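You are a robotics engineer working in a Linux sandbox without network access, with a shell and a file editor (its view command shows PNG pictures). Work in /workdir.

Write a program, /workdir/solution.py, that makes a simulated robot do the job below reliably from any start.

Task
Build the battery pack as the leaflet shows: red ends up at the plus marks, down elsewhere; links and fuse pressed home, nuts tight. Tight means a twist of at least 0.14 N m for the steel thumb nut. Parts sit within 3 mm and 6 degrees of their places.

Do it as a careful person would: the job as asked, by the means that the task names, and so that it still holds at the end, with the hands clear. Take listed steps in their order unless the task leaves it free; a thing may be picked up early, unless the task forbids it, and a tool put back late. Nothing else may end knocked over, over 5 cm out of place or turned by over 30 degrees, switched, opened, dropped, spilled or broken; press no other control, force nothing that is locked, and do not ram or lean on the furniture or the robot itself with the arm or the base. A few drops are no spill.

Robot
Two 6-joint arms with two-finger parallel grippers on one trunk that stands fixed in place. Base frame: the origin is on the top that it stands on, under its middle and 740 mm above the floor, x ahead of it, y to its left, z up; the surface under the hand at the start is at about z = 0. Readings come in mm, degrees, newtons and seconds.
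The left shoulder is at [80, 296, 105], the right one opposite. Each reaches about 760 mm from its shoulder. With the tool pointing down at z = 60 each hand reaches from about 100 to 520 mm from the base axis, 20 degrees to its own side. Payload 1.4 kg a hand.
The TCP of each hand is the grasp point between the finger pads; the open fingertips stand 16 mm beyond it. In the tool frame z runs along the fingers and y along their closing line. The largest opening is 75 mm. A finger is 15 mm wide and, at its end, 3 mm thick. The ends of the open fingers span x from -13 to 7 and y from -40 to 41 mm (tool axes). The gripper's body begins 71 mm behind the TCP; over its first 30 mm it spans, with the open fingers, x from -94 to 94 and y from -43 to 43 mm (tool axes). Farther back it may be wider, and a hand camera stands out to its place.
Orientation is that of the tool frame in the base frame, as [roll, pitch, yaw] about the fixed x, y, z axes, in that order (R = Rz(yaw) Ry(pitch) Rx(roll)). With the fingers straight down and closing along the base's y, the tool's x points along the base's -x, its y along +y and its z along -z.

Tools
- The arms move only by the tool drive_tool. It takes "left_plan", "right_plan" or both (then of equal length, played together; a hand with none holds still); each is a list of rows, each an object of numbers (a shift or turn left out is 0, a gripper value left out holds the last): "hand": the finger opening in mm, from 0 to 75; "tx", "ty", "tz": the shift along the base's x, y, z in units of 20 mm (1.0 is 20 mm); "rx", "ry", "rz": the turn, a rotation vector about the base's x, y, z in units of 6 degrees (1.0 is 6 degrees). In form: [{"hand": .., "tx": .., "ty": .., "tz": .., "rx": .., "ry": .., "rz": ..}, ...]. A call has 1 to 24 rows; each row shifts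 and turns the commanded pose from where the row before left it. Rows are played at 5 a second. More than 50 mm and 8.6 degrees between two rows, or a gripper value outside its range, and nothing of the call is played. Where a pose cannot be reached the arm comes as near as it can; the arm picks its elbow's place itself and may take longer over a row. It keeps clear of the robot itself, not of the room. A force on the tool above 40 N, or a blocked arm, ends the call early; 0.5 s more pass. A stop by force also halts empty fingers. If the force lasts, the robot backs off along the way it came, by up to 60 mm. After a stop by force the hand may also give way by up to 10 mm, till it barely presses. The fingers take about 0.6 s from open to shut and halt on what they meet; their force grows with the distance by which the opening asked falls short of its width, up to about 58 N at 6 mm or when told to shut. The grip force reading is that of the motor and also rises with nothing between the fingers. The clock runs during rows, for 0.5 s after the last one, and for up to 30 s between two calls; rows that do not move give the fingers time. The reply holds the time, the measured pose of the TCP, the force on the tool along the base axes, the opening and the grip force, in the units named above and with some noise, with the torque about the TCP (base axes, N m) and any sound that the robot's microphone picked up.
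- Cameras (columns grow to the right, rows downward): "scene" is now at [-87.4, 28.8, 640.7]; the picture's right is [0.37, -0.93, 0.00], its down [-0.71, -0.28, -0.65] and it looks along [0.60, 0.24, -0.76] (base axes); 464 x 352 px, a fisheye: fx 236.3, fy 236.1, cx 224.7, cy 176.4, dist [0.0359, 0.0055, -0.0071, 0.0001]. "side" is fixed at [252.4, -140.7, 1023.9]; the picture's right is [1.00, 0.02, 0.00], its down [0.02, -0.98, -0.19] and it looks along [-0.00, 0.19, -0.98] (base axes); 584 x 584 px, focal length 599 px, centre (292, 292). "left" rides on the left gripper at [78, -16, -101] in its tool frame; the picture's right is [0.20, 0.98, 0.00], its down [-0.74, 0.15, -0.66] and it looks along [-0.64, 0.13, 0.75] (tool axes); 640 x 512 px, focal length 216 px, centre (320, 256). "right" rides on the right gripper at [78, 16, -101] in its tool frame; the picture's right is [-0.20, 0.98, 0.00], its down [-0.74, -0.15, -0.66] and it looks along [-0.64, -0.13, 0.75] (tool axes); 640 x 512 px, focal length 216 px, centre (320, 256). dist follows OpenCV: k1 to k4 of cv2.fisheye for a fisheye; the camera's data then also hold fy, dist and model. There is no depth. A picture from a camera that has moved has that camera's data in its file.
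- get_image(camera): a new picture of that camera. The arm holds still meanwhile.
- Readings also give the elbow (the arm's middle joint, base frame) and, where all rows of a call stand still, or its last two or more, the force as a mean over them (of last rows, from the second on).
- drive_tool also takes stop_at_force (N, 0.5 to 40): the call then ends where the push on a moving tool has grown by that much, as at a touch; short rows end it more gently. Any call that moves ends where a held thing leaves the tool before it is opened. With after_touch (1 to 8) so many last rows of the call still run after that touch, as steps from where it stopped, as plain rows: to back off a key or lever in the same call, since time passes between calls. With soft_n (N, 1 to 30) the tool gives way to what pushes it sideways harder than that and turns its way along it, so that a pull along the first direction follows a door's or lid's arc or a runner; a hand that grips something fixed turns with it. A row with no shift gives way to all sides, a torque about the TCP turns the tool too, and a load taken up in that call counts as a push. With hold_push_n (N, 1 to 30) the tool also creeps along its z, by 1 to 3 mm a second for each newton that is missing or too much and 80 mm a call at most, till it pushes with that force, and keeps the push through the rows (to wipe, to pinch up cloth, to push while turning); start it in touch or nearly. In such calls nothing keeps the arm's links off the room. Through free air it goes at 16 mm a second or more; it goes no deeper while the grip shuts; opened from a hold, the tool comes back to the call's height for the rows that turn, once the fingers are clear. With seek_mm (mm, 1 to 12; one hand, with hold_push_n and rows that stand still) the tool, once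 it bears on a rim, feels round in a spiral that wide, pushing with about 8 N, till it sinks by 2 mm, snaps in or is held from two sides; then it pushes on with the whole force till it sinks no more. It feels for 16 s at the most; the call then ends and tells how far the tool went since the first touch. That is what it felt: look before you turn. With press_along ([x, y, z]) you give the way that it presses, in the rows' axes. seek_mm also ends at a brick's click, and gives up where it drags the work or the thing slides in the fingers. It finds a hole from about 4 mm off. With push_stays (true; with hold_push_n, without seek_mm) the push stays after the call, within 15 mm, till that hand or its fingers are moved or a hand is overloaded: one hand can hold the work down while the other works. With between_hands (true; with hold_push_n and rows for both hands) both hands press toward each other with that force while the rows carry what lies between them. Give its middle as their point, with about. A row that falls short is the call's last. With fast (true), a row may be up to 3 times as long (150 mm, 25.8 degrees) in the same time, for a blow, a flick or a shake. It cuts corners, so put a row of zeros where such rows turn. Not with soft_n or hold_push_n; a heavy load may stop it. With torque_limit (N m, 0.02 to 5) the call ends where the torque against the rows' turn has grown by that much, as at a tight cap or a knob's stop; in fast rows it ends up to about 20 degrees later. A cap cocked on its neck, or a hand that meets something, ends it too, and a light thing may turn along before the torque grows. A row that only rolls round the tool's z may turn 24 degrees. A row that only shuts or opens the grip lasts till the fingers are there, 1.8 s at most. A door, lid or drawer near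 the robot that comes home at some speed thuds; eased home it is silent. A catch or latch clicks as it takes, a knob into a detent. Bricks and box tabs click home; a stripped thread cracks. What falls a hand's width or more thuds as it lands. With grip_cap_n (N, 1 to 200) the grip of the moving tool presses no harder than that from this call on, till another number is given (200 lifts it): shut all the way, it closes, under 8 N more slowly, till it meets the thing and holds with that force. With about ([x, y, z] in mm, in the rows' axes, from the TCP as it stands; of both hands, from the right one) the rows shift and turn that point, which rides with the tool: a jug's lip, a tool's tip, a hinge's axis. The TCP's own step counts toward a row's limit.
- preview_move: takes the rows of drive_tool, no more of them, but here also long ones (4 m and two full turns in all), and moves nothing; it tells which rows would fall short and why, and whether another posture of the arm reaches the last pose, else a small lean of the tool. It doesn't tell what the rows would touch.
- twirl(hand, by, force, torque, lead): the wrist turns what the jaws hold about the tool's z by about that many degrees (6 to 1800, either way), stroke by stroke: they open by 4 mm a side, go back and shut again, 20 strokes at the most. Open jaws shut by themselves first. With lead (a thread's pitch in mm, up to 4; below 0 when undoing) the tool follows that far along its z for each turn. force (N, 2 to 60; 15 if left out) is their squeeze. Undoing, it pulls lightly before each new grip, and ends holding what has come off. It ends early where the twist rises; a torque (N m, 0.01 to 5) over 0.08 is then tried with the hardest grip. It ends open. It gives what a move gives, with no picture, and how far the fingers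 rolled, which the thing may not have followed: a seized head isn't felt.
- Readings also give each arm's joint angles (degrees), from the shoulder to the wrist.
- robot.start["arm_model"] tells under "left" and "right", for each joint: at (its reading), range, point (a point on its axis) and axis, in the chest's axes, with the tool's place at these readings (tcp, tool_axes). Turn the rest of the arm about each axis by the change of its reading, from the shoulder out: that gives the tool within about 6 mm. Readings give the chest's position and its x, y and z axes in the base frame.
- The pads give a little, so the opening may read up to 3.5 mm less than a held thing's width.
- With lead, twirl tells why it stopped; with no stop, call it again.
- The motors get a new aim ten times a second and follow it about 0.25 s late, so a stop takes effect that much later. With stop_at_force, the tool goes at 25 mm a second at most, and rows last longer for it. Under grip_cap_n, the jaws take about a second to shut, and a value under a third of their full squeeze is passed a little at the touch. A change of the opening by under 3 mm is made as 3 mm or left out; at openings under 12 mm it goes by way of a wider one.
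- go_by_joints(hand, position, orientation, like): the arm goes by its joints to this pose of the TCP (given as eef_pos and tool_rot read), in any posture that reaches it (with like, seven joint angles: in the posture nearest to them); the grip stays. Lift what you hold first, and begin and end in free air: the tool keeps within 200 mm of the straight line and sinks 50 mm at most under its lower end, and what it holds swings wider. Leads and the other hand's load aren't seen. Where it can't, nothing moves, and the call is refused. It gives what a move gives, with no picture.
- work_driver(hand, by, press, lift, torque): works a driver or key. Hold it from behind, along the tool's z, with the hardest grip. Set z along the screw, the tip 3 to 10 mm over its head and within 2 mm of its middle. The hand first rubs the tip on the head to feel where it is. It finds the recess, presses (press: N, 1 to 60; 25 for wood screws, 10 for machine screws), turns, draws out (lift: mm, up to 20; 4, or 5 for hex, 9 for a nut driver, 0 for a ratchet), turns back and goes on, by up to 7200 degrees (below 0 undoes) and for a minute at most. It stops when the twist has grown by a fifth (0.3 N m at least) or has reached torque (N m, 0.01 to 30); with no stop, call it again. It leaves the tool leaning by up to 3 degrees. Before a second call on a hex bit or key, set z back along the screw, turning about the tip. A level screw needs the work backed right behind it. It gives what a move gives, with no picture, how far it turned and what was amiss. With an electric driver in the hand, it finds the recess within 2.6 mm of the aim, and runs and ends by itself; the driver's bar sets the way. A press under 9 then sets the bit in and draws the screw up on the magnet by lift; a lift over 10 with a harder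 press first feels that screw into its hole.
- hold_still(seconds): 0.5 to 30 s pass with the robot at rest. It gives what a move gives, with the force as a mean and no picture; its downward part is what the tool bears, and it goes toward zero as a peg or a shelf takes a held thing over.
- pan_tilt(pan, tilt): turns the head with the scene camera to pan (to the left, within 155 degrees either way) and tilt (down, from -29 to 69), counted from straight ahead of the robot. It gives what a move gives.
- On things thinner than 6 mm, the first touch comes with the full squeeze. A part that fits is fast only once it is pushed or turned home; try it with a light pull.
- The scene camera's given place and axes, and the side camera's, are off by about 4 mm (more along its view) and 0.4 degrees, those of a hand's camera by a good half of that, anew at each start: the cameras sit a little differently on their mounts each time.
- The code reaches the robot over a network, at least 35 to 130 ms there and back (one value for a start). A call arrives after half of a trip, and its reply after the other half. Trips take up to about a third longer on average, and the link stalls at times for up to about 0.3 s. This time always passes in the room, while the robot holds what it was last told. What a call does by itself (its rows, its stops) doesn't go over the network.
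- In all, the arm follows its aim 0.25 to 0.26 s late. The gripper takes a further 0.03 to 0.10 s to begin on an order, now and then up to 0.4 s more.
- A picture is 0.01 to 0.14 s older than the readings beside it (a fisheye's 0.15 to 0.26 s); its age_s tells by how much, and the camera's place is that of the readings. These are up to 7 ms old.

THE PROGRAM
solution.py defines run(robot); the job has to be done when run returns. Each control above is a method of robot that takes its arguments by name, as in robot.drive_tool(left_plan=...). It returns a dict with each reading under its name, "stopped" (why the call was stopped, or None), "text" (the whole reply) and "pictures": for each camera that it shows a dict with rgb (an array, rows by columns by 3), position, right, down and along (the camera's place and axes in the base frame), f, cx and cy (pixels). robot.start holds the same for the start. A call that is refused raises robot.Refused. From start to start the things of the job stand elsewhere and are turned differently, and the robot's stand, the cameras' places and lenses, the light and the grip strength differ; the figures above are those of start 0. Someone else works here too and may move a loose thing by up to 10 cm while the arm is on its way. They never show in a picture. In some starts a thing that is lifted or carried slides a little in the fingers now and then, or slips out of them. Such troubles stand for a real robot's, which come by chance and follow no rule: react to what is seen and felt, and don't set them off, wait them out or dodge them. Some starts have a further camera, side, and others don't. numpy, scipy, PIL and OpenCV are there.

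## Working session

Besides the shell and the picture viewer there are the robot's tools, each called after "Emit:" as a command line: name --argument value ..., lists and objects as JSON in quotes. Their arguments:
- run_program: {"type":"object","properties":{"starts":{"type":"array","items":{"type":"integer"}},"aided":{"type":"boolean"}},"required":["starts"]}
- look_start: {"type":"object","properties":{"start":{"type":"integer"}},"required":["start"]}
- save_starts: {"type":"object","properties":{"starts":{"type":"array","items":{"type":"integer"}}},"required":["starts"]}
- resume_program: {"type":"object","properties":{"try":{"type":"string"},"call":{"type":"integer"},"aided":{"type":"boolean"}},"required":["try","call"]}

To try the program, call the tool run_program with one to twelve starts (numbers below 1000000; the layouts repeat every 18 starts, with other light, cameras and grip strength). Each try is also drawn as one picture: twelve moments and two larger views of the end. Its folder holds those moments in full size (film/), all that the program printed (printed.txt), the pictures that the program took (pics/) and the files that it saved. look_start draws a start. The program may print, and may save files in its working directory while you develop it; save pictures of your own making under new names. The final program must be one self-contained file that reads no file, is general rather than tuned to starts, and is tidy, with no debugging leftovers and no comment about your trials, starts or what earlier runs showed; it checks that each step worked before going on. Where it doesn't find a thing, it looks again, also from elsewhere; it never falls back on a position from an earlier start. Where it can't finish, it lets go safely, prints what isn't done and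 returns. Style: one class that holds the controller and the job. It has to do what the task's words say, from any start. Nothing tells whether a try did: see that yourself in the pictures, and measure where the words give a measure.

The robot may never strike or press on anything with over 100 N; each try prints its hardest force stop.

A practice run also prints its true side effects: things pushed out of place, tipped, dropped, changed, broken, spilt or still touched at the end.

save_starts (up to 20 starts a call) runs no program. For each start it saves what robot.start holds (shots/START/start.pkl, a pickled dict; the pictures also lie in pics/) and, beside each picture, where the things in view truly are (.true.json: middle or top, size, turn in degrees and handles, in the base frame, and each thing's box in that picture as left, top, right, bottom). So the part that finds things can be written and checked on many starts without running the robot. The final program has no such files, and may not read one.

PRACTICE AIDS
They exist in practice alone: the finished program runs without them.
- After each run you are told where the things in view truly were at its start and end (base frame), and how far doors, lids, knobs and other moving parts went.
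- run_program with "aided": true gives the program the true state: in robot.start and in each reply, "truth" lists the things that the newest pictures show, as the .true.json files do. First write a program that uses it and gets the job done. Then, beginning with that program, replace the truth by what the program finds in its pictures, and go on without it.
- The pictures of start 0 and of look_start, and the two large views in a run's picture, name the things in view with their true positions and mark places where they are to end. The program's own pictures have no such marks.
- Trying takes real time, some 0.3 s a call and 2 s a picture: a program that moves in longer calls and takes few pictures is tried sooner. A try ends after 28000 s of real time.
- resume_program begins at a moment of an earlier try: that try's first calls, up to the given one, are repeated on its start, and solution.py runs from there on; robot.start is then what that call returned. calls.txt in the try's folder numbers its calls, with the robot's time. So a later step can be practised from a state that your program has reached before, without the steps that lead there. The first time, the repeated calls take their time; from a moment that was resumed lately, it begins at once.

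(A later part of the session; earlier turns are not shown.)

```bash
cd /workdir && cat src/c2_find.py
```

```text
# ---------------------------------------------------------------- finding parts

WORK_LOW, WORK_HIGH = np.array([-390.0, -560, 0]), np.array([300.0, 580, 125])
LEVELS = (0.0, PLATE_TOP, 18.0, 22.0)
SIDEWAYS, UPSIDE_DOWN, UPRIGHT = spin(x=90), spin(x=180), np.eye(4)
LEANING = [spin(x=52), spin(x=130), spin(y=28) @ SIDEWAYS, spin(y=-28) @ SIDEWAYS]


def looks(paint, anchor, size, rests, slack):
    """How a kind is searched for: the paint, place and size of a telling blob, and its ways to lie.

    A part that seems within slack degrees of lying flat is also tried flat.
    """
    return SimpleNamespace(paint=paint, anchor=np.array(anchor, float), size=size, rests=rests, slack=slack)


LOOKS = {"holder": looks("white", (0, 0, 6), (35, 150), [UPRIGHT], 8),
         "board": looks("green", (0, 0, 2), (20, 120), [UPRIGHT, spin(y=25), spin(y=-25)], 8),
         "cell": looks("red", (0, 0, 60), (5, 26), [UPRIGHT, SIDEWAYS, UPSIDE_DOWN], 15),
         "link": looks("orange", (0, 0, 4), (9, 45), [SIDEWAYS, UPSIDE_DOWN, UPRIGHT] + LEANING, 15),
         "fuse": looks("fuse", (0, 0, 4), (6, 24), [SIDEWAYS, UPSIDE_DOWN] + LEANING, 20),
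         "spacer": looks("black", (0, 0, 7), (7, 20), [UPRIGHT, SIDEWAYS], 25),
         "nut": looks("steel", (0, 0, 9), (7, 26), [UPRIGHT, SIDEWAYS, UPSIDE_DOWN], 20)}


def middle_of(form):
    return (form.least + form.most) / 2


def ways_to_lie(kind, step):
    upright_rod = [SHAPES[kind].round.all() and abs(rest[2, 2]) > 0.99 for rest in LOOKS[kind].rests]
    return np.array([spin(z=heading) @ rest for rest, any_heading in zip(LOOKS[kind].rests, upright_rod)
                     for heading in ([0] if any_heading else range(0, 360, step))])


def paint_map(view):
    """The paint of each pixel; the view also gets the slope of its brightness."""
    if not hasattr(view, "paints"):
        colours = view.image / view.gain.astype(np.float32)
        view.paints = classify(colours)
        level = cv2.GaussianBlur(np.log(colours[..., 0] + colours[..., 1] + 30), (0, 0), 0.9)
        view.slope = np.dstack(np.gradient(level)[::-1])
    return view.paints


def corners(solid):
    if not solid.round:
        return np.array(list(itertools.product(*zip(solid.low, solid.high))))
    ring = np.exp(2j * np.pi * np.arange(10) / 10) * (solid.high[0] - solid.low[0]) / 1.92
    middle = (solid.low + solid.high) / 2
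    return np.vstack([np.c_[middle[0] + ring.real, middle[1] + ring.imag, np.full(10, z)]
                      for z in (solid.low[2], solid.high[2])])


def known_map(view, bodies, paint):
    """Where the bodies cover the view: their range in each pixel, and the pixels that may have this paint."""
    reach, explained = np.full(view.image.shape[:2], 1e5, np.float32), np.zeros(view.image.shape[:2], np.uint8)
    kin = {"black": ("black", "pit", "shade", "hand", "fins", "white", "green"), "white": ("white", "paper"),
           "steel": tuple(PAINT), "red": ("red", "orange"), "orange": ("red", "orange")}.get(paint, (paint,))
    eye, drawn = view.frame[:3, 3], []
    for form, frame in bodies:
        for solid in form.solids:
            points = apply(frame, corners(solid))
            if ((points - eye) @ view.frame[:3, 2]).min() > 8:
                hull = cv2.convexHull(np.round(pixels(view, points)).astype(np.int32))
                drawn.append((np.linalg.norm(points.mean(0) - eye), hull, solid.paint))
    for distance, hull, own in sorted(drawn, key=lambda entry: -entry[0]):
        cv2.fillConvexPoly(reach, hull, float(distance))
        if own in kin:
            cv2.fillConvexPoly(explained, hull, 1)
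    return reach, cv2.dilate(explained, np.ones((5, 5) if paint == "steel" else (3, 3))) > 0


def steel_map(view):
    """Pixels that may show steel: grey ones on the mat and uneven ones on the smooth plate."""
    places = np.dstack(np.meshgrid(*map(np.arange, view.image.shape[1::-1])))
    plate, inner, outer = FIXTURE[0], True, False
    for height in (0, PLATE_TOP):
        off = (np.abs(on_level(view, places, height) - middle_of(plate)) - (plate.most - plate.least) / 2)[..., :2].max(2)
        inner, outer = (off < -3) & inner | (height == 0), (off < 2.5) | outer
    grey = np.isin(paint_map(view), [CODE["plate"], CODE["white"]])
    return grey & np.where(inner, np.linalg.norm(view.slope, axis=2) > 0.028, ~outer)


def evidence(view, bodies, paint):
    """The blobs of a paint that no known body explains, as a map and as a list of centres and sizes."""
    reach, explained = known_map(view, bodies + view.own, paint)
    mask = ((steel_map(view) if paint == "steel" else paint_map(view) == CODE[paint]) & ~explained).astype(np.uint8)
    if paint in ("steel", "green", "white"):
        mask = cv2.morphologyEx(mask, cv2.MORPH_CLOSE, np.ones((7, 7)))
    outlines = [line for line in cv2.findContours(mask, cv2.RETR_EXTERNAL, cv2.CHAIN_APPROX_SIMPLE)[0]
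                if cv2.contourArea(line) > 4]
    filled = cv2.drawContours(np.zeros_like(mask), outlines, -1, 1, cv2.FILLED)
    moments = [cv2.moments(line) for line in outlines]
    return SimpleNamespace(view=view, reach=reach, explained=explained, gaps={},
                           depth=cv2.distanceTransform(filled, cv2.DIST_L2, 3),
                           blobs=[(m["m10"] / m["m00"], m["m01"] / m["m00"], m["m00"] ** 0.5 + 1) for m in moments])


def lookup(proof, points):
    """Rows and columns of world points in a view, and whether the view should show them."""
    view = proof.view
    at = pixels(view, points)
    shown = in_picture(view, at, 1)
    column, row = np.moveaxis(np.where(shown[..., None], np.round(at), 0).astype(int), -1, 0)
    return row, column, shown & (proof.reach[row, column] > np.linalg.norm(points - view.frame[:3, 3], axis=-1) - 6)


def seeds(kind, proofs, free):
    """Places, best first, at which the rays through a kind's blobs meet in several views."""
    top = 32 if kind == "nut" else WORK_HIGH[2]
    heights, lines, (least, most) = np.arange(2.0, top, 2), [], LOOKS[kind].size
    for proof in proofs:
        view = proof.view
        for x, y, size in proof.blobs:
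            line = on_level(view, np.tile((x, y), (len(heights), 1)), heights)
            depth = (line - view.frame[:3, 3]) @ view.frame[:3, 2]
            fits = (size * depth > least * view.f) & (size * depth < 1.4 * most * view.f)
            fits &= ((line > WORK_LOW) & (line < WORK_HIGH)).all(1)
            if fits.any():
                lines.append(np.where(fits[:, None], line, 1e4))
    if not lines:
        return
    lines = np.array(lines)
    votes, hits, chances = np.zeros((3,) + lines.shape[:2])
    for proof in proofs:
        row, column, shown = lookup(proof, lines)
        depth = proof.depth[row, column]
        weight = shown * np.minimum(1, 250 / np.linalg.norm(lines - proof.view.frame[:3, 3], axis=2)) ** 3
        hits, chances = hits + shown * (depth > 0), chances + weight
        votes += weight * np.where(depth > 0, 1 + 0.08 * np.minimum(depth, 6), np.where(proof.explained[row, column], 0, -0.7))
    votes = np.where((hits >= 2) & (lines[..., 0] < 5e3), votes / (chances + 1), -9)
    best, found = votes.argmax(1), []
    for k in np.argsort(-votes.max(1)):
        point = lines[k, best[k]]
        if votes[k, best[k]] > 0.15 and all(np.linalg.norm(point - other) > 0.45 * most for other in found) and free(point):
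            found.append(point)
            yield point


@functools.lru_cache(maxsize=None)
def probes(kind):
    """Points just under the skin of a kind, for each paint by which it is known."""
    form, found = SHAPES[kind], {}
    inset = form.points - np.clip(form.points - ((form.low + form.high) / 2)[form.owner], -0.5, 0.5)
    for paint in {form.paint[0], *np.intersect1d(form.paint, VIVID)}:
        points = inset[(form.paint[form.owner] == paint) & form.bulky[form.owner]]
        found[paint] = points[np.random.default_rng(0).permutation(len(points))[:48 if paint == form.paint[0] else 12]]
    return found


def agreement(kind, proofs, frames, reach):
    """For each pose of a part, how near to its paints (within about reach mm) the views show it: 0 to 1.

    Of two poses that lie within the paint, the one that fills more of it counts for more.
    """
    merits, area = [], 0.0
    for paint, points in probes(kind).items():
        points, main = apply(frames, points), paint == SHAPES[kind].paint[0]
        for proof in proofs:
            view = proof.view
            if paint not in proof.gaps:
                alike = np.isin(view.paints, list(probes(kind)) if main else paint)
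                proof.gaps[paint] = cv2.distanceTransform((~alike).astype(np.uint8), cv2.DIST_L2, 3)
            row, column, shown = lookup(proof, points)
            way = frames[0, :3, 3] - view.frame[:3, 3]
            gap = proof.gaps[paint][row, column] * np.linalg.norm(way) / view.f
            merits.append(np.where(shown, 1 / (1 + gap / reach), 0.65))
            if main:
                across = (points - points.mean(1, keepdims=True)) @ axes(way, (1, 0.1, 0))[:, :2]
                area = area + np.sqrt(np.linalg.det(across.transpose(0, 2, 1) @ across))
    return np.hstack(merits).mean(1) * (area / area.max()) ** (0 if SHAPES[kind].round.all() else 0.25)


def set_down(form, frame, count=1):
    """The pose raised or lowered so that the part stands on the nearest levels of the workplace."""
    lowest = apply(frame, form.points)[:, 2].min() - 0.15
    return [moved(frame, (0, 0, level - lowest)) for level in sorted(LEVELS, key=lambda level: abs(level - lowest))[:count]]


def poses_by_paint(kind, seed, proofs, flat, random):
    """Likely poses of a coloured part: its ways to lie at the seed are jostled, and the best live on."""
    form = SHAPES[kind]
    middle, size = pose(middle_of(form)), np.max(form.most - form.least)
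    frames = pose(seed) @ ways_to_lie(kind, 15) @ pose(-LOOKS[kind].anchor)
    if flat:
        frames = np.array([low for frame in frames if np.abs(frame[2, :3]).max() > 0.99 for low in set_down(form, frame, 2)])
    frames = frames @ middle
    spread = np.array([2 + 0.15 * size, 2 + 0.15 * size, 0, 0, 0, 8] if flat else [2 + 0.1 * size] * 2 + [3, 8, 8, 8])
    for scale, survivors in zip(np.geomspace(1, 0.1, 9), (36, 24, 16, 12, 10, 8, 8, 6, 6)):
        count = 800 // len(frames) + 1
        moves = scale * spread * random.normal(size=(count, 6)) * (random.random((count, 6)) < 0.6)
        moves[0] = 0
        tries = np.repeat(frames[:, None], count, 1)
        tries[..., :3, :3] = Rotation.from_rotvec(moves[:, 3:], degrees=True).as_matrix() @ tries[..., :3, :3]
        tries[..., :3, 3] += moves[:, :3]
        merit = agreement(kind, proofs, tries.reshape(-1, 4, 4) @ inverse(middle), 0.5 + 0.05 * scale * size)
        merit, kept = merit.reshape(len(frames), -1), []
        for k in np.argsort(-merit.max(1)):
            frame = tries[k, merit[k].argmax()]
            alike = [abs(frame[2, 3] - other[2, 3]) < 3.5 and apart(frame, other)[1] < 22 for other in kept]
            if len(kept) < survivors and not any(alike) and merit[k].max() > merit.max() - 0.3 * scale - 0.08:
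                kept.append(frame)
        frames = np.array(kept)
    return list(frames @ inverse(middle)) if merit.max() > 0.45 else []


def poses_by_edges(kind, seed, views, others):
    """Likely poses of a steel part: where, lying flat near the seed, its edges meet most contrast."""
    form, steps, found = SHAPES[kind], grid((7.5, 11), (7.5, 11), 0), []
    level = PLATE_TOP if distance_to(FIXTURE[0], np.array([[seed[0], seed[1], 8.0]]))[0] < 0 else 0.0
    for way in ways_to_lie(kind, 24):
        frame = set_down(form, pose((seed[0], seed[1], level + 8)) @ way @ pose(-LOOKS[kind].anchor))[0]
        contrast = []
        for view in views:
            edges = seen_edges(view, [(form, frame)], others)
            if len(edges.points):
                slope = sample(view.slope, pixels(view, edges.points + steps[:, None]))
                contrast.append(np.minimum(np.abs((slope * edges.normal).sum(2)), 0.07))
        if contrast:
            merit = np.hstack(contrast).mean(1)
            found.append((merit.max(), moved(frame, steps[merit.argmax()])))
    return [frame for merit, frame in sorted(found, key=lambda entry: -entry[0])[:3] if merit > 0.02]


def overlap(kind, frame, views, others):
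    """How well the part's paints and those in the views cover each other: 0 to 1."""
    form = SHAPES[kind]
    counts = {paint: np.zeros(2) for paint in probes(kind)}
    for view in views:
        at = pixels(view, apply(frame, form.points))
        margin = 0.12 * np.ptp(at, axis=0).max() + 1
        low, high = np.maximum(at.min(0) - margin, 0), np.minimum(at.max(0) + margin, np.array(view.image.shape[1::-1]) - 1)
        if (high - low).min() < 3:
            continue
        step = int(np.sqrt(np.prod(high - low) / 1500)) + 1
        places = np.dstack(np.meshgrid(*[np.arange(int(a), int(b), step) for a, b in zip(low, high)])).reshape(-1, 2)
        _, due, which = trace([(form, frame)] + others + view.own, view.frame[:3, 3], rays_of(view, places))
        seen, weight = paint_map(view)[places[:, 1], places[:, 0]], min(1, 500 / len(places))
        for paint in counts:
            steel = paint == CODE["steel"]
            own, shown = (which == 0) & (due == paint), np.isin(seen, [CODE["plate"], CODE["white"]] if steel else paint)
            stray = shown & (due != paint) & (due == CODE["mat"] if steel else PALETTE[due].sum(1) > 200)
            counts[paint] += weight * np.array([(own & shown).sum(), own.sum() + 0.5 * stray.sum()])
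    return np.mean([hit / (total + 3) for hit, total in counts.values()])


def views_of(point, radius, views, bodies, count):
    """The views that best show a ball about a point: near, whole, unhidden and from different sides."""
    ranked, ball = [], point + radius * np.vstack([np.zeros(3), np.eye(3)[:2], -np.eye(3)[:2]])
    for view in views:
        ways = ball - view.frame[:3, 3]
        ranges, inside = np.linalg.norm(ways, axis=1), in_picture(view, pixels(view, ball), 5)
        if inside[0]:
            shown = inside & (trace(bodies + view.own, view.frame[:3, 3], unit(ways))[0] > ranges - 12 - radius / 2)
            cost = (ways[0] @ view.frame[:3, 2] + 2 * ranges[0]) * (3 - 2 * shown.mean() + 0.3 * (not view.sure))
            ranked += [[cost, unit(ways[0]), view]] * bool(shown.any())
    chosen = []
    while ranked and len(chosen) < count:
        _, way, view = ranked.pop(int(np.argmin([entry[0] for entry in ranked])))
        chosen.append(view)
        for entry in ranked:
            entry[0] *= 1 + 0.6 * np.exp(-np.sum((entry[1] - way) ** 2) / 0.3 ** 2)
    return chosen


def level_doubt(frame, across, height, tilt, heading):
    """Covariance, in a body's own axes, of doubts that are given in the world's."""
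    return carry_cover(doubt(across, across, height, tilt, tilt, heading), pose(rotation=frame[:3, :3]))


def laid_flat(kind, frame):
    """The pose made level, if the part is near to resting on a level surface; else None."""
    form = SHAPES[kind]
    for rest in LOOKS[kind].rests:
        up = rest[2, :3] * (np.sign(rest[2, :3] @ frame[2, :3]) if abs(rest[2, 2]) < 0.01 or kind == "spacer" else 1)
        if form.round.all() and abs(rest[2, 2]) < 0.01:
            up = unit(frame[2, :3] * (1, 1, 0))
        if np.abs(rest[2, :3]).max() > 0.99 and up @ frame[2, :3] > np.cos(np.radians(LOOKS[kind].slack)):
            middle, lean = apply(frame, middle_of(form)), np.cross(frame[:3, :3] @ up, UP)
            level = pose(middle, turn(unit(lean) * np.degrees(np.arcsin(np.linalg.norm(lean))))) @ pose(-middle) @ frame
            flat = set_down(form, level)[0]
            return flat if apart(flat, level)[0] < 5 else None
    return None


def fit_resting(kind, frame, views, others, spans, flat):
    """Fits a part that lies about to the views: flat on a level, or else in any pose."""
    form = SHAPES[kind]
    cover = level_doubt(frame, 4, 0.15, 0.15, 8) if flat else doubt(4, 8)
    found = align(views, [(form, frame)], others, frame, cover, spans)
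    found.flat, found.overlap = flat, overlap(kind, found.frame, views, others)
    found.merit = (found.score + found.overlap) / 2 + 0.03 * flat
    return found


def refit(kind, frame, cover, view, others, random):
    """Fits a part to one view, both from where it is expected and from where its paints show it."""
    form, starts, fits = SHAPES[kind], [frame], []
    tries = frame @ untwist(random.multivariate_normal(np.zeros(6), cover, 500) * random.uniform(0.3, 2, (500, 1)))
    if kind not in ("nut", "spacer"):
        screens = [body for body in others if body[0] is not TABLE and body[0] is not FIXTURE[0]]
        starts.append(tries[agreement(kind, [evidence(view, screens, LOOKS[kind].paint)], tries, 1.0).argmax()])
    for start, spans in zip((frame, starts[-1]), ((4, 3, 2, 2), (8, 6, 4, 3, 2, 2))):
        fit = align([view], [(form, start)], others, start, cover, spans)
        fit.merit = (fit.score + overlap(kind, fit.frame, [view], others)) / 2
        fits.append(fit)
    return fits[1] if fits[1].merit > fits[0].merit + 0.03 else fits[0]


def best_fit(kind, frames, views, others, spans, allowed):
    """The best of the fits from these poses, each also tried flat; None if there is none."""
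    form, fits = SHAPES[kind], []
    for frame in frames:
        fits.append(fit_resting(kind, frame, views, others, spans, False))
        flat = laid_flat(kind, frame if np.abs(frame[2, :3]).max() > 0.9999 else fits[-1].frame)
        if flat is not None:
            fits.append(fit_resting(kind, flat, views, others, spans[1:], True))
    fits = [fit for fit in fits if fit.count > 25 and fit.overlap > 0.33 and allowed(apply(fit.frame, middle_of(form)))
            and -2.5 < clearance(apply(fit.frame, form.points)[None], np.zeros(len(form.points)), others)[0] < 9]
    return max(fits, key=lambda fit: fit.merit, default=None)


def search(kind, views, bodies, others, free, wanted, random):
    """Up to so many parts of a kind, beside the known bodies, that the views show."""
    proofs, form, found = [evidence(view, bodies, LOOKS[kind].paint) for view in views], SHAPES[kind], []

    def vacant(point):
        return free(point) and all(distance_to(form, apply(inverse(fit.frame), [point]))[0] > 3 for fit in found)

    for seed in itertools.islice(seeds(kind, proofs, vacant), wanted + 10):
        known = others + [(form, fit.frame) for fit in found]
        best = views_of(seed, min(35, np.max(form.most - form.least) / 2), views, known, 4)
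        if len(best) < 2:
            continue
        near, fit = [proof for proof in proofs if id(proof.view) in map(id, best)], None
        if kind == "nut":
            fit = best_fit(kind, poses_by_edges(kind, seed, best[:3], known), best, known, (3, 2, 2), vacant)
        for flat in (True, False):
            if kind != "nut" and (fit is None or fit.merit < 0.85):
                frames = poses_by_paint(kind, seed, near, flat, random)
                frames = sorted(frames, key=lambda frame: -overlap(kind, frame, best[:3], known))[:2]
                frames += [frame @ spin(z=180) for frame in frames[:1] if kind == "board"]
                other = best_fit(kind, frames, best, known, (5, 4, 3, 2, 2), vacant)
                fit = other if fit is None or other is not None and other.merit > fit.merit else fit
        DEBUG(kind, seed, fit)
        if fit is not None and fit.merit > {"nut": 0.66, "spacer": 0.55}.get(kind, 0.45):
            found.append(fit)
        if sum(fit.merit > 0.7 for fit in found) >= wanted:
            break
    return sorted(found, key=lambda fit: -fit.merit)[:wanted]


def DEBUG(*a):
    pass


def leaflet_in(views):
    """The pose of the leaflet's stand, from the line where its paper meets the mat; None if unseen."""
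    x, y = np.meshgrid(np.arange(136.0, 216, 2), np.arange(-300.0, 301, 10))
    points, paper = np.stack([x, y, 0 * x], -1), np.zeros(x.shape)
    for view in views:
        at = pixels(view, points)
        shown = in_picture(view, at)
        seen = paint_map(view)[tuple(np.where(shown[..., None], np.round(at), 0).astype(int)[..., ::-1].transpose(2, 0, 1))]
        paper += shown * (np.isin(seen, [CODE["white"], CODE["plate"]]) * 1.0 - (seen == CODE["mat"]))
    paper = np.clip(paper, -2, 2)
    tries = [(foot, slope, middle) for foot in range(142, 205, 2) for slope in np.linspace(-0.12, 0.12, 17)
             for middle in range(-80, 81, 10)]
    merit = [(paper * (np.abs(y - middle) < 210) * (x > foot - slope * (y - middle))).sum() for foot, slope, middle in tries]
    foot, slope, middle = tries[int(np.argmax(merit))]
    return shift(foot - 1, middle) @ spin(z=np.degrees(slope)) @ spin(y=14) if max(merit) > 300 else None
```

```bash
cd /workdir && cat devjob.py && cat devlog.py && cat dev.py && cat build.py ed.py lg.sh lk.py && for f in tails/*; do echo "--- $f"; cat $f; done | head -120; cat t17.py
```

```text
"""dev instrumentation: logging, checkpoints (ck/N.pkl), view metadata (looks.pkl)"""
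from devlog import *
import copy,json
def instrument(G,b,tap):
    np_=np; B=G['PackBuilder']; twist,inverse,apart=G['twist'],G['inverse'],G['apart']
    os.makedirs('ck',exist_ok=True); looks=open('looks.pkl','ab')
    f1=lambda a: '['+' '.join('%.1f'%x for x in np.ravel(a))+']'
    tilt=lambda T: int(round(np.degrees(np.arccos(np.clip(-T[2,2],-1,1)))*np.sign(-T[2,0]+1e-3)))
    def wrap(name,fn):
        orig=getattr(B,name); setattr(B,name,lambda self,*a,**k: fn(orig,self,*a,**k))
    st=dict(depth=0)
    def advance(o,self,*a):
        state={k:v for k,v in vars(self).items() if k not in('robot','relays','reply')}
        pickle.dump(state,open('ck/%d.pkl'%tap.n,'wb')); print('== call',tap.n,'t=%.0f'%tap.t,a[0],len(a[1]),'cpu %.0f'%time.process_time())
        return o(self,*a)
    def plan(o,self,parts,goals,*a,**k):
        t=time.process_time(); m=o(self,parts,goals,*a,**k)
        print(' plan %.1fs'%(time.process_time()-t),None if m is None else (m.hand,'pick' if m.grip else 'relay' if m.goal is None else 'place','tilt',tilt(m.tool),f1(m.tool[:3,3]),'cost %.1f'%m.cost,m.grip and 'w%.0f'%m.grip.width)); return m
    def look(o,self,hand):
        before=self.tool(hand); v=o(self,hand); v.pic=tap.npic
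        m=copy.copy(v); m.image=None; m.n=tap.n; ids={id(f):k for k,f in G['SHAPES'].items()}
        m.own=[]; part=self.arms[hand].part; m.held=part and (part.kind,part.in_hand); m.parts=[(p.kind,p.frame) for p in self.parts if p.hand is None]; m.other=(self.tool(G['OTHER'][hand]),self.arms[G['OTHER'][hand]].width)
        pickle.dump(m,looks); looks.flush()
        if self.surveyed: print('  look',tap.npic,hand[0],'sure' if v.sure else 'UNSURE','%.2f/%d'%st['reg'],f1(twist(inverse(before)@v.tool)),'tcp',f1(v.tool[:3,3]))
        return v
    reg=G['register']
    def register(*a):
        f=reg(*a); st['reg']=(f.score,f.count); return f
    G['register']=register
    al=G['align']
    def align(*a):
        f=al(*a); st['al']=f; return f
    G['align']=align
    ov=G['overlap']
    def overlap(*a):
        f=ov(*a); st['ov']=f; return f
    G['overlap']=overlap
    rf=G['refit']
    def refit(*a):
        f=rf(*a); st['al']=f; st['ov']=2*f.merit-f.score; return f
    G['refit']=refit
    def standing(o,self,part,view):
        r=o(self,part,view); f=st['al']; print('   standing',part.kind,'e%.2f/%d o%.2f'%(f.score,f.count,st['ov']),f1(f.frame[:3,3]-part.frame[:3,3]),'%.1fdeg'%apart(part.frame,f.frame)[1]); return r
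    def sight(o,self,part,view,*a,**k):
        old=part.frame; r=o(self,part,view,*a,**k); f=st['al']
        print('   sight',part.kind,'OK' if r is not None else 'NO','e%.2f/%d o%.2f'%(f.score,f.count,st['ov']),'moved',f1(f.frame[:3,3]-old[:3,3]),'%.1fdeg'%apart(old,f.frame)[1]); return r
    def follow_load(o,self,hand,*a,**k):
        part=self.arms[hand].part; old=part.in_hand; r=o(self,hand,*a,**k); f=st['al']; P=G['pose'](G['PAD_MIDDLE']); W=self.tool(hand)@part.in_hand
        print('   load e%.2f/%d o%.2f'%(f.score,f.count,st['ov']),'slip',f1(twist(inverse(P)@part.in_hand@inverse(old)@P)),'w%.1f'%self.arms[hand].width,'at',f1(W[:3,3]),'z',f1(W[:2,2]*57.3),'yaw %.1f'%np.degrees(np.arctan2(W[1,0],W[0,0]))); return r
    def settle(o,self,hand,tool,*a,**k):
        n=tap.n; e0=self.tool(hand)[:3,3]-tool[:3,3]; r=o(self,hand,tool,*a,**k)
        if tap.n>n: print('   settle',tap.n-n,f1(e0),'->',f1(self.tool(hand)[:3,3]-tool[:3,3]),'%.1fdeg'%apart(self.tool(hand),tool)[1])
        return r
    def drive(o,self,hand,rows,**k):
        t=tap.t; p=self.tool(hand)[:3,3]; r=o(self,hand,rows,**k)
        if k or (len(rows)<3 and 'hand' in rows[0]): print('   drive',tap.n,k,rows[0].get('hand'),'%.1fs'%(tap.t-t),'went',f1(self.tool(hand)[:3,3]-p),'F',f1(self.reply[hand+'_ft_force']),'w%.1f'%self.arms[hand].width,'g%.0f'%self.reply[hand+'_finger_force'])
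        return r
    def detect(o,self,views,kinds):
        n=len(self.parts); t=time.process_time(); o(self,views,kinds)
        print(' detect %d views %.0fs'%(len(views),time.process_time()-t),' '.join('%s%s%.2f%s'%(p.kind[:2],f1(p.frame[:3,3].round()).replace('.0',''),p.score,'' if p.flat else 't') for p in self.parts[n:]))
    for n,f in list(locals().items()):
        if n in('advance','plan','look','sight','follow_load','settle','drive','detect','standing'): wrap(n,f)
def job(G,robot,tweak=None):
    b=G['PackBuilder'].__new__(G['PackBuilder'])
    if robot.start['time']>1:
        path=open('/workdir/resume.txt').read().strip(); vars(b).update(pickle.load(open(path,'rb'))); b.robot=robot; b.relays={}; b.note(robot.start)
        robot.n=int(os.path.basename(path)[:-4]); robot.t=robot.start['time']
        for p in b.parts: p.form=G['SHAPES'][p.kind]
        instrument(G,b,robot)
    else:
        b.__init__(robot); instrument(G,b,robot); b.prepare()
    if tweak: tweak(b)
    b.assemble()
import pickle,time,sys,os,contextlib,traceback
import numpy as np
class Tap:
    """wraps robot: counts calls, logs replies"""
    def __init__(s,robot): s._r=robot; s.start=robot.start; s.Refused=robot.Refused; s.n=0; s.t=0; s.npic=0; s.real=0
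    def __getattr__(s,name):
        f=getattr(s._r,name)
        def call(**k):
            t=time.time(); r=f(**k); s.n+=1; s.real+=time.time()-t; s.t=r.get('time',s.t); s.npic+=name=='get_image'; s.last=r
            for line in r.get('text','').split('\n'):
                if name!='get_image' and line.strip() and not line.strip().startswith(('time','left_','right_','chest','head','left joints allow','right joints allow','stops so far')): print('   [%d %s]'%(s.n,name),line[:330])
            return r
        return call
def pack(v):
    import copy
    v=copy.copy(v); v.image=v.image.astype(np.uint8); return v
def logged(fn):
    def run(robot):
        with open('out.txt','w',buffering=1) as f, contextlib.redirect_stdout(f):
            np.set_printoptions(suppress=True,precision=2,linewidth=200); tap=Tap(robot)
            try: fn(tap)
            except Exception: traceback.print_exc(file=f); print('CRASH',traceback.format_exc()[-300:],file=sys.__stdout__)
        print('calls',tap.n,'pics',tap.npic,'sim %.0f cpu %.0f wait %.0f'%(tap.t,time.process_time(),tap.real))
    return run
from util import *
from core import *
import time
np.set_printoptions(suppress=True,precision=1,linewidth=200)
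class Fake:
    def __init__(s,n): s.start=load(n)
def builder(n):
    b=PackBuilder(Fake(n)); b.world=shift(*origin(n)); return b
def survey(n):
    d=pickle.load(open(sorted(glob.glob(f'/workdir/runs/*_start{n}/survey.pkl'))[-1],'rb'))
    for v in d['views']+d['fingers']: v.image=v.image.astype(np.float32)
    return d
def show(v,g=.7): return (255*(v.image/v.gain/255).clip(0,1)**g).astype(np.uint8)
def patchview(v,c,size,k,up_=UP):
    c=np.array(c,float); z=unit(c-v.frame[:3,3]); y=-unit(up_-z*(up_@z)); x=np.cross(y,z); s=np.arange(-size,size,1/k)
    Gd=c+s[None,:,None]*x+s[:,None,None]*y; return (255*(sample(v.image,pixels(v,Gd))/v.gain/255).clip(0,1)**.75).astype(np.uint8)
def over(v,bodies,c,size=30,k=5,others=()):
    c=np.array(c,float); im=patchview(v,c,size,k); z=unit(c-v.frame[:3,3]); y=-unit(UP-z*z[2]); x=np.cross(y,z)
    if not bodies: return im
    e=seen_edges(v,bodies,others); eye=v.frame[:3,3]; d=e.points-eye; p=eye+d*(((c-eye)@z)/(d@z))[:,None]-c
    for a,b in zip(p@x,p@y): cv2.circle(im,(int((a+size)*k),int((b+size)*k)),1,(0,255,0),-1)
    return im
def nearest(views,c,n=3):
    c=np.array(c,float); out=[]
    for v in views:
        d=c-v.frame[:3,3]
        if in_picture(v,pixels(v,c),20) and trace(v.own,v.frame[:3,3],unit(d)[None])[2][0]<0: out.append((d@v.frame[:3,2],len(out),v))
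    return [v for *_,v in sorted(out)[:n]]
SURVEYED=[0,1,2,3,4,5,6,7,8,14,17]
def marks(v,bodies,c,size=30,k=5,others=(),span=2):
    c=np.array(c,float); im=patchview(v,c,size,k); z=unit(c-v.frame[:3,3]); y=-unit(UP-z*z[2]); x=np.cross(y,z)
    if not bodies: return im
    e=seen_edges(v,bodies,others)
    if not len(e.points): return im
    off,w=measure_edges(v,e,pixels(v,e.points),span); good=np.clip(4*w,0,1)*np.exp(-.5*(off/.8)**2)
    eye=v.frame[:3,3]; d=e.points-eye; p=eye+d*(((c-eye)@z)/(d@z))[:,None]-c
    for a,b,g,w_,cl in zip(p@x,p@y,good,w,e.clean): cv2.circle(im,(int((a+size)*k),int((b+size)*k)),2 if cl else 1,(0,255,0) if g>.6 else (255,255,0) if w_>.15 else (255,0,255),-1)
    return im
def loaded(n):
    d=survey(n); b=builder(n); b.world=d['world']
    for h in HANDS:
        for k in ('flaws','flaw_cover','sightings','given_mount','mount'): setattr(b.arms[h],k,getattr(d['arms'][h],k))
    b.surveyed=True; b.views=d['views']; b.fingers=d['fingers']
    for v in b.views: v.gain=steady_gain(v.gain,d['arms'][v.hand].gains)
    return b
import glob,sys
core=''.join(open(f).read() for f in sorted(glob.glob('/workdir/src/[a-z]*_*.py'),key=lambda f:(f.split('/')[-1][0],f.split('/')[-1][1]!='_',f)))
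open('/workdir/core.py','w').write(core)
if len(sys.argv)>1: open('/workdir/solution.py','w').write(core+(open(f'/workdir/tails/{sys.argv[1]}.py').read() if sys.argv[1]!='final' else ''))
def sub(path, old, new, count=1):
    path='/workdir/src/'+path if '/' not in path and not path.startswith(('dev','lk')) else path
    s=open(path).read(); assert old in s, (path, old[:70]); open(path,'w').write(s.replace(old,new,count))
def cut(path, a, b, new):
    """replace from the start of a up to the start of b"""
    path='/workdir/src/'+path if '/' not in path and not path.startswith(('dev','lk')) else path
    s=open(path).read(); i=s.index(a); j=len(s) if b is None else s.index(b,i+1); open(path,'w').write(s[:i]+new+s[j:])
#!/bin/bash
# lg.sh run from to [extra-filter] : compact log between calls
awk -v a=$2 -v b=$3 '/^== call/{f=($3>=a && $3<b)} f' runs/$1/out.txt | grep -v "${4:-^  look\|settle\|sight.*OK}" | sed 's/; the commanded pose is now the measured one//; s/.hold_push_n.: /push/; s/, .press_along.: \[0, 0, -1\]//; s/drive_tool//; s/ None / /; s/the .* tool went since the first touch/since touch/; s/stopped in row . (.* hand): //; s/-0\.0/0/g; s/\b0\.0\b/0/g' | { [ -z "$SLIP" ] && sed 's/slip \[[^]]*\] //' || cat; } | cut -c1-${W:-170}
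"""python lk.py run_dir pic pic ... : crops of looks with model overlay -> v/tmp.png"""
from dev import *
import sys
def looks(d):
    out={}
    f=open(glob.glob(f'/workdir/runs/{d}')[0]+'/looks.pkl','rb')
    while True:
        try: v=pickle.load(f)
        except EOFError: return out
        out[v.pic]=v
def get(d,k,cache={}):
    if d not in cache: cache[d]=looks(d)
    v=cache[d][k]; D=glob.glob(f'/workdir/runs/{d}')[0]
    v.image=np.array(Image.open([f for f in sorted(glob.glob(f'{D}/pics/*.png'),key=lambda f:int(os.path.basename(f).split('_')[0])) if '/000_' not in f][k-1]).convert('RGB')).astype(np.float32)
    v.own=[(gripper_shape(round(v.width)),v.tool)]; v.bodies=[(SHAPES[a],f) for a,f in v.parts]
    v.load=[(SHAPES[v.held[0]],v.tool@v.held[1])] if v.held else []
    v.marks=[(f,np.eye(4)) for f in [base_shape(PLUS_LAYOUT)]+FIXTURE]; v.table=[(TABLE,np.eye(4))]+[(f,np.eye(4)) for f in FITTINGS]
    return v
def draw(v,crop=None,k=2):
    im=up(show(v,.8),k); e=seen_edges(v,v.marks+v.bodies+v.load,v.table)
    for p in pixels(v,e.points): cv2.circle(im,(int((p[0]+.5)*k),int((p[1]+.5)*k)),1,(0,255,0),-1)
    if crop:
        c=pixels(v,apply(v.tool,(0,0,18))); x,y=(int(np.clip(a-crop,0,m-2*crop)*k) for a,m in zip(c,(640,512))); im=im[y:y+2*crop*k,x:x+2*crop*k]
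    im=np.ascontiguousarray(im); cv2.putText(im,str(v.pic),(3,14),0,.5,(255,255,0),1); return im
if __name__=='__main__':
    crop=int(os.environ.get('C',100)); k=int(os.environ.get('Z',2))
    ims=[draw(get(sys.argv[1],int(a)),crop,k) for a in sys.argv[2:]]
    save('tmp',mosaic(ims,min(len(ims),int(os.environ.get('COLS',3)))))
--- tails/all.py

import sys; sys.path.insert(0,'/workdir')
from devjob import *
@logged
def run(robot): job(globals(),robot)
--- tails/cells.py

import sys; sys.path.insert(0,'/workdir')
from devjob import *
def tweak(b):
    b.stages=b.stages[:2]
    for s in b.stages: s.goals=s.goals[:1]
@logged
def run(robot): job(globals(),robot,tweak)
--- tails/fric.py

import sys; sys.path.insert(0,'/workdir')
from devlog import *
@logged
def run(robot):
    b=PackBuilder(robot); h='right'; a=b.arms[h]; b.surveyed=True
    b.follow(h,[np.array([25,15,95,60,90,0.])],30); q0=a.q.copy(); cmd=q0.copy(); log=[]
    def step(d):
        nonlocal cmd
        A,B=chain(h,np.array([cmd,cmd+d]))[0]; s=np.r_[B[:3,3]-A[:3,3],angles(B[:3,:3]@A[:3,:3].T)]/np.repeat([20,6],3); cmd=cmd+d
        b.drive(h,[dict(zip(("tx","ty","tz","rx","ry","rz"),s.tolist()))]); log.append((cmd-q0,a.q-q0))
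    w=np.array([1,-1,1,1,1,1.])
    for d in [.12]*12+[-.12]*18+[.12]*14+[1.5,-1.5,1.5,-1.5,.3,.3,.3,.3,0,0,4,-4,4,-.5,-.5,0]: step(d*w)
    pickle.dump(log,open('log.pkl','wb'))
--- tails/meet.py

import sys; sys.path.insert(0,'/workdir')
from devlog import *
@logged
def run(robot):
    b=PackBuilder(robot)
    def row(h,T):
        a=b.arms[h].read; s=np.r_[(T[:3,3]-a[:3,3])/20,angles(T[:3,:3]@a[:3,:3].T)/6]
        return dict(zip(("tx","ty","tz","rx","ry","rz"),s.tolist()),hand=20.0)
    c=np.array([270.,0,200])
    def best(h,z,at,close):
        Ts=[pose(at,axes(z,s*np.cross(close,z))) for s in (1,-1)]; r=[float(joint_room(joints_for(h,T))) for T in Ts]; return Ts[int(np.argmax(r))],max(r)
    for name,zl,zr,cl,cr in (('90deg',(0,-1,-1),(0,1,-1),(1,0,0),(0,1,1)),('facing',(0.3,-1,-.4),(0.3,1,-.4),(1,.3,0),(1,-.3,0))):
        for d in (60,30,16,8,0,-8,-20):
            L,rl=best('left',unit(zl),c+(0,d/2,0),unit(cl)); R,rr=best('right',unit(zr),c-(0,d/2,0),unit(cr))
            print(name,d,'room',round(rl),round(rr))
            robot.preview_move(left_plan=[row('left',L)],right_plan=[row('right',R)])
--- tails/mix.py

import sys; sys.path.insert(0,'/workdir')
from devjob import *
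def tweak(b):
    n=int(os.getcwd().split('start')[-1]); want=json.load(open('/workdir/mix.json')); want=want.get(str(n),want['*'])
    for s,k in zip(b.stages,want): s.goals=s.goals[:k]
@logged
def run(robot): job(globals(),robot,tweak)
--- tails/one.py

import sys; sys.path.insert(0,'/workdir')
from devjob import *
def tweak(b):
    for s in b.stages:
        if s.kind in('cell','link'): s.goals=s.goals[:1]
@logged
def run(robot): job(globals(),robot,tweak)
--- tails/peek.py

import sys; sys.path.insert(0,'/workdir')
from devlog import *
@logged
def run(robot):
    print(robot.start['text'])
    for cam in ('scene','side','right'):
        try: robot.get_image(camera=cam)
        except Exception as e: print(e)
--- tails/probe.py

import sys; sys.path.insert(0,'/workdir')
from devlog import *
@logged
def run(robot):
    b=PackBuilder(robot); b.find_fixture(); h='left'; a=b.arms[h]
    path=[*b.steps(h,a.q,PARKED,30)]
    rows=b.rows_through(h,path,45)
    for r in rows[:4]:
        for k in range(2):
            b.drive(h,[{k:v/2 for k,v in r.items()}]); print(a.q,b.reply['left_ft_force'],b.reply['left_torque'],b.reply['time'])
    b.park(h)
    v=b.look_at(h,(0,0,30),200); v=b.look_at(h,(0,150,30),200); print(a.flaws)
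--- tails/survey.py

import sys; sys.path.insert(0,'/workdir')
from devlog import *
_reg=register
def register(view,tool,*a):
    t=time.process_time(); f=_reg(view,tool,*a); print('reg',f.sure,'%.2f %d'%(f.score,f.count),twist(inverse(tool)@f.frame),'%.2fs'%(time.process_time()-t)); return f
@logged
def run(robot):
    b=PackBuilder(robot); b.find_fixture(); print(twist(b.world))
    views=b.survey(20)
    for h in HANDS: b.calibrate(h,views); print(twist(inverse(b.arms[h].given_mount)@b.arms[h].mount),b.arms[h].flaws)
    pickle.dump(dict(views=[pack(v) for v in views],fingers=[],arms=b.arms,world=b.world),open('survey.pkl','wb'))
--- tails/tilt.py

import sys; sys.path.insert(0,'/workdir')
from devlog import *
@logged
def run(robot):
    b=PackBuilder(robot); b.find_fixture()
    views=b.survey(20); print('surveyed')
    for h in HANDS: b.calibrate(h,views)
    b.leaflet=leaflet_in(views); b.surveyed=True; b.detect(views)
    rng=np.random.default_rng(0); h='left'; a=b.arms[h]; out=[]
    for tilt,width in ((-40,27),(50,27),(40,27),(45,57),(60,27)):
        T=np.array([pose(at,turn((0,0,hd))@turn((0,180,0))@turn((0,tilt,0))) for at,hd in zip(rng.uniform((-260,-100,0),(100,450,0),(3000,3)),rng.uniform(-180,180,3000))])
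        c,r=gripper_balls(h,width); low=(apply(T[0],c)[:,2]-r).min(); T[:,2,3]=-low+14
        q=b.postures(h,T); q2=b.postures(h,moved(T,(0,0,-45))); ok=np.flatnonzero((joint_room(q)>6)&(joint_room(q2)>6))[:300]
        bodies=[x for x in b.obstacles() if x[0] is not TABLE]
        g=np.minimum(b.gaps(h,q[ok],width,bodies),b.gaps(h,q2[ok]*.7+q[ok]*.3,width,bodies)); ok=ok[g>8]
from dev import *
import sys
def goals_for():
    G=lambda f: SimpleNamespace(frame=f)
    return [('cell',[G(shift(x,y,SEAT_FLOOR)) for (x,y),p in zip(SEATS,PLUS_LAYOUT) if p]),('cell',[G(shift(x,y,SEAT_FLOOR+65)@UPSIDE_DOWN) for (x,y),p in zip(SEATS,PLUS_LAYOUT) if not p]),
     ('holder',[G(shift(z=74))]),('link',[G(shift(0,y,82)) for y in ROWS]),('spacer',[G(shift(0,y,82)) for y in STUDS]),('board',[G(shift(z=96))]),('nut',[G(shift(0,y,97.6)) for y in STUDS]),('fuse',[G(shift(0,FUSE_Y,105.6)@spin(z=90))])]
tilt=lambda T: int(round(np.degrees(np.arccos(np.clip(-T[2,2],-1,1)))*np.sign(-T[2,0]+1e-3)))
for n in [int(a) for a in sys.argv[1:]]:
    b=loaded(n); b.parts,b.leaflet=pickle.load(open(f'v/parts{n}.pkl','rb')); s=str(n); t=time.time(); tmax=0
    for kind,goals in goals_for():
        s+=' |'+kind[:2]
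        while goals:
            loose=[p for p in b.parts if p.kind==kind and p.place is None]; s+=' '
            for k in range(4):
                t1=time.time(); m=b.plan(loose,goals); tmax=max(tmax,time.time()-t1)
                if m is None: s+='NONE'; p=loose[0]; g=goals[0]; break
                p=m.part; p.hand=m.hand; p.grip=m.grip; p.in_hand=inverse(m.grip.tool); m2=b.plan([p],goals); p.hand=None
                if m2 is None: s+='NONE2'; g=goals[0]; break
                s+='%s%d>%d'%(m.hand[0].upper(),tilt(m.tool),tilt(m2.tool)); p.frame=m2.rest if m2.goal is None else m2.goal.frame; g=m2.goal; loose=[p]
                if g: break
            g=g or goals[0]; p.frame=g.frame; p.place=g; goals.remove(g) if 0 else goals.pop([id(x) for x in goals].index(id(g)))
    print(s,'%.0fs max %.1f'%(time.time()-t,tmax))
```

```bash
cd /workdir && grep -h -A1 "twirl" runs/018_start0/out.txt | cut -c1-300 | head -24; grep -n "twirl" runs/018_start0/calls.txt | head -3 | cut -c1-250; cat t26.py; ls runs | tail -12; ls v | head -50
```

```text
   [439 twirl] fingers rolled: 268.0
   [439 twirl] strokes: 6
   [439 twirl] stopped: the arm has no room for the strokes
  look 161 l sure 0.85/437 [0.0 -0.7 0.4 -0.0 0.0 -0.0] tcp [0.3 71.4 121.1]
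   [441 twirl] fingers rolled: 87.0
   [441 twirl] strokes: 4
   [441 twirl] stopped: the arm has no room for the strokes
  look 162 l sure 0.81/414 [-0.0 -0.0 0.4 0.0 -0.1 0.0] tcp [0.4 71.4 121.0]
   [443 twirl] fingers rolled: 110.0
   [443 twirl] strokes: 4
   [443 twirl] stopped: the arm has no room for the strokes
  look 163 l sure 0.82/346 [0.9 -0.2 0.4 0.0 0.1 -0.1] tcp [0.9 71.7 122.6]
   [445 twirl] fingers rolled: 45.0
   [445 twirl] strokes: 4
   [445 twirl] stopped: the arm has no room for the strokes
  look 164 l sure 0.81/385 [-0.2 -0.2 0.2 -0.1 0.0 0.1] tcp [2.3 72.8 121.5]
--
   [480 twirl] fingers rolled: 73.0
   [480 twirl] strokes: 5
   [480 twirl] stopped: the arm has no room for the strokes
  look 175 r sure 0.96/290 [0.5 -0.0 0.3 0.0 0.1 -0.0] tcp [0.3 -73.0 122.6]
   [482 twirl] fingers rolled: 24.0
   [482 twirl] strokes: 3
   [482 twirl] stopped: the arm has no room for the strokes
439:439 597.6 s twirl
441:441 632.9 s twirl
443:443 668.7 s twirl
from lk import *
for run in ('018_start0','018_start1'):
    L=looks(run); ck=sorted(glob.glob(f'runs/{run}/ck/*.pkl'),key=lambda f:int(os.path.basename(f)[:-4]))[-1]
    b=builder(0); vars(b).update(pickle.load(open(ck,'rb')))
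    last=None
    for k,v in L.items():
        p=v.tool[:3,3]
        if abs(p[0])<8 and abs(abs(p[1])-72)<8 and 112<p[2]<126 and v.held and v.held[0]=='nut':
            q=b.postures(v.hand,v.tool); print(run,k,v.n,v.hand,p.round(),q.round(),'read lean %.1f'%np.degrees(np.arccos(-chain(v.hand,q)[0][2,2])))
for n,(x,y) in {0:(345,40),1:(295,-10),3:(345,-160),5:(295,90),7:(295,-110),8:(345,140)}.items():
    for sy in (72,-72):
        s=''
        for h in HANDS:
            T=np.array([shift(x,y+sy,118)@spin(z=a)@spin(y=180) for a in range(-180,180,10)]); q=joints_for(h,T); r=joint_room(q)
            s+='  '+h[0]+' '+''.join('#' if a>8 else '+' if a>3 else '.' for a in r)+' J4max %.0f'%np.nanmax(np.r_[q[:,3],0])
        print(n,sy,s)
013_start5
014_start1
015_start1
016_start1
016_start22
017_start0
017_start1
017_start13
018_start0
018_start1
018_start13
019_start1
a.png
b.png
parts0.pkl
parts1.pkl
parts10.pkl
parts13.pkl
parts14.pkl
parts16.pkl
parts17.pkl
parts2.pkl
parts3.pkl
parts4.pkl
parts5.pkl
parts6.pkl
parts7.pkl
parts8.pkl
sides0.png
sides1.png
tmp.png
tmp2.png
```

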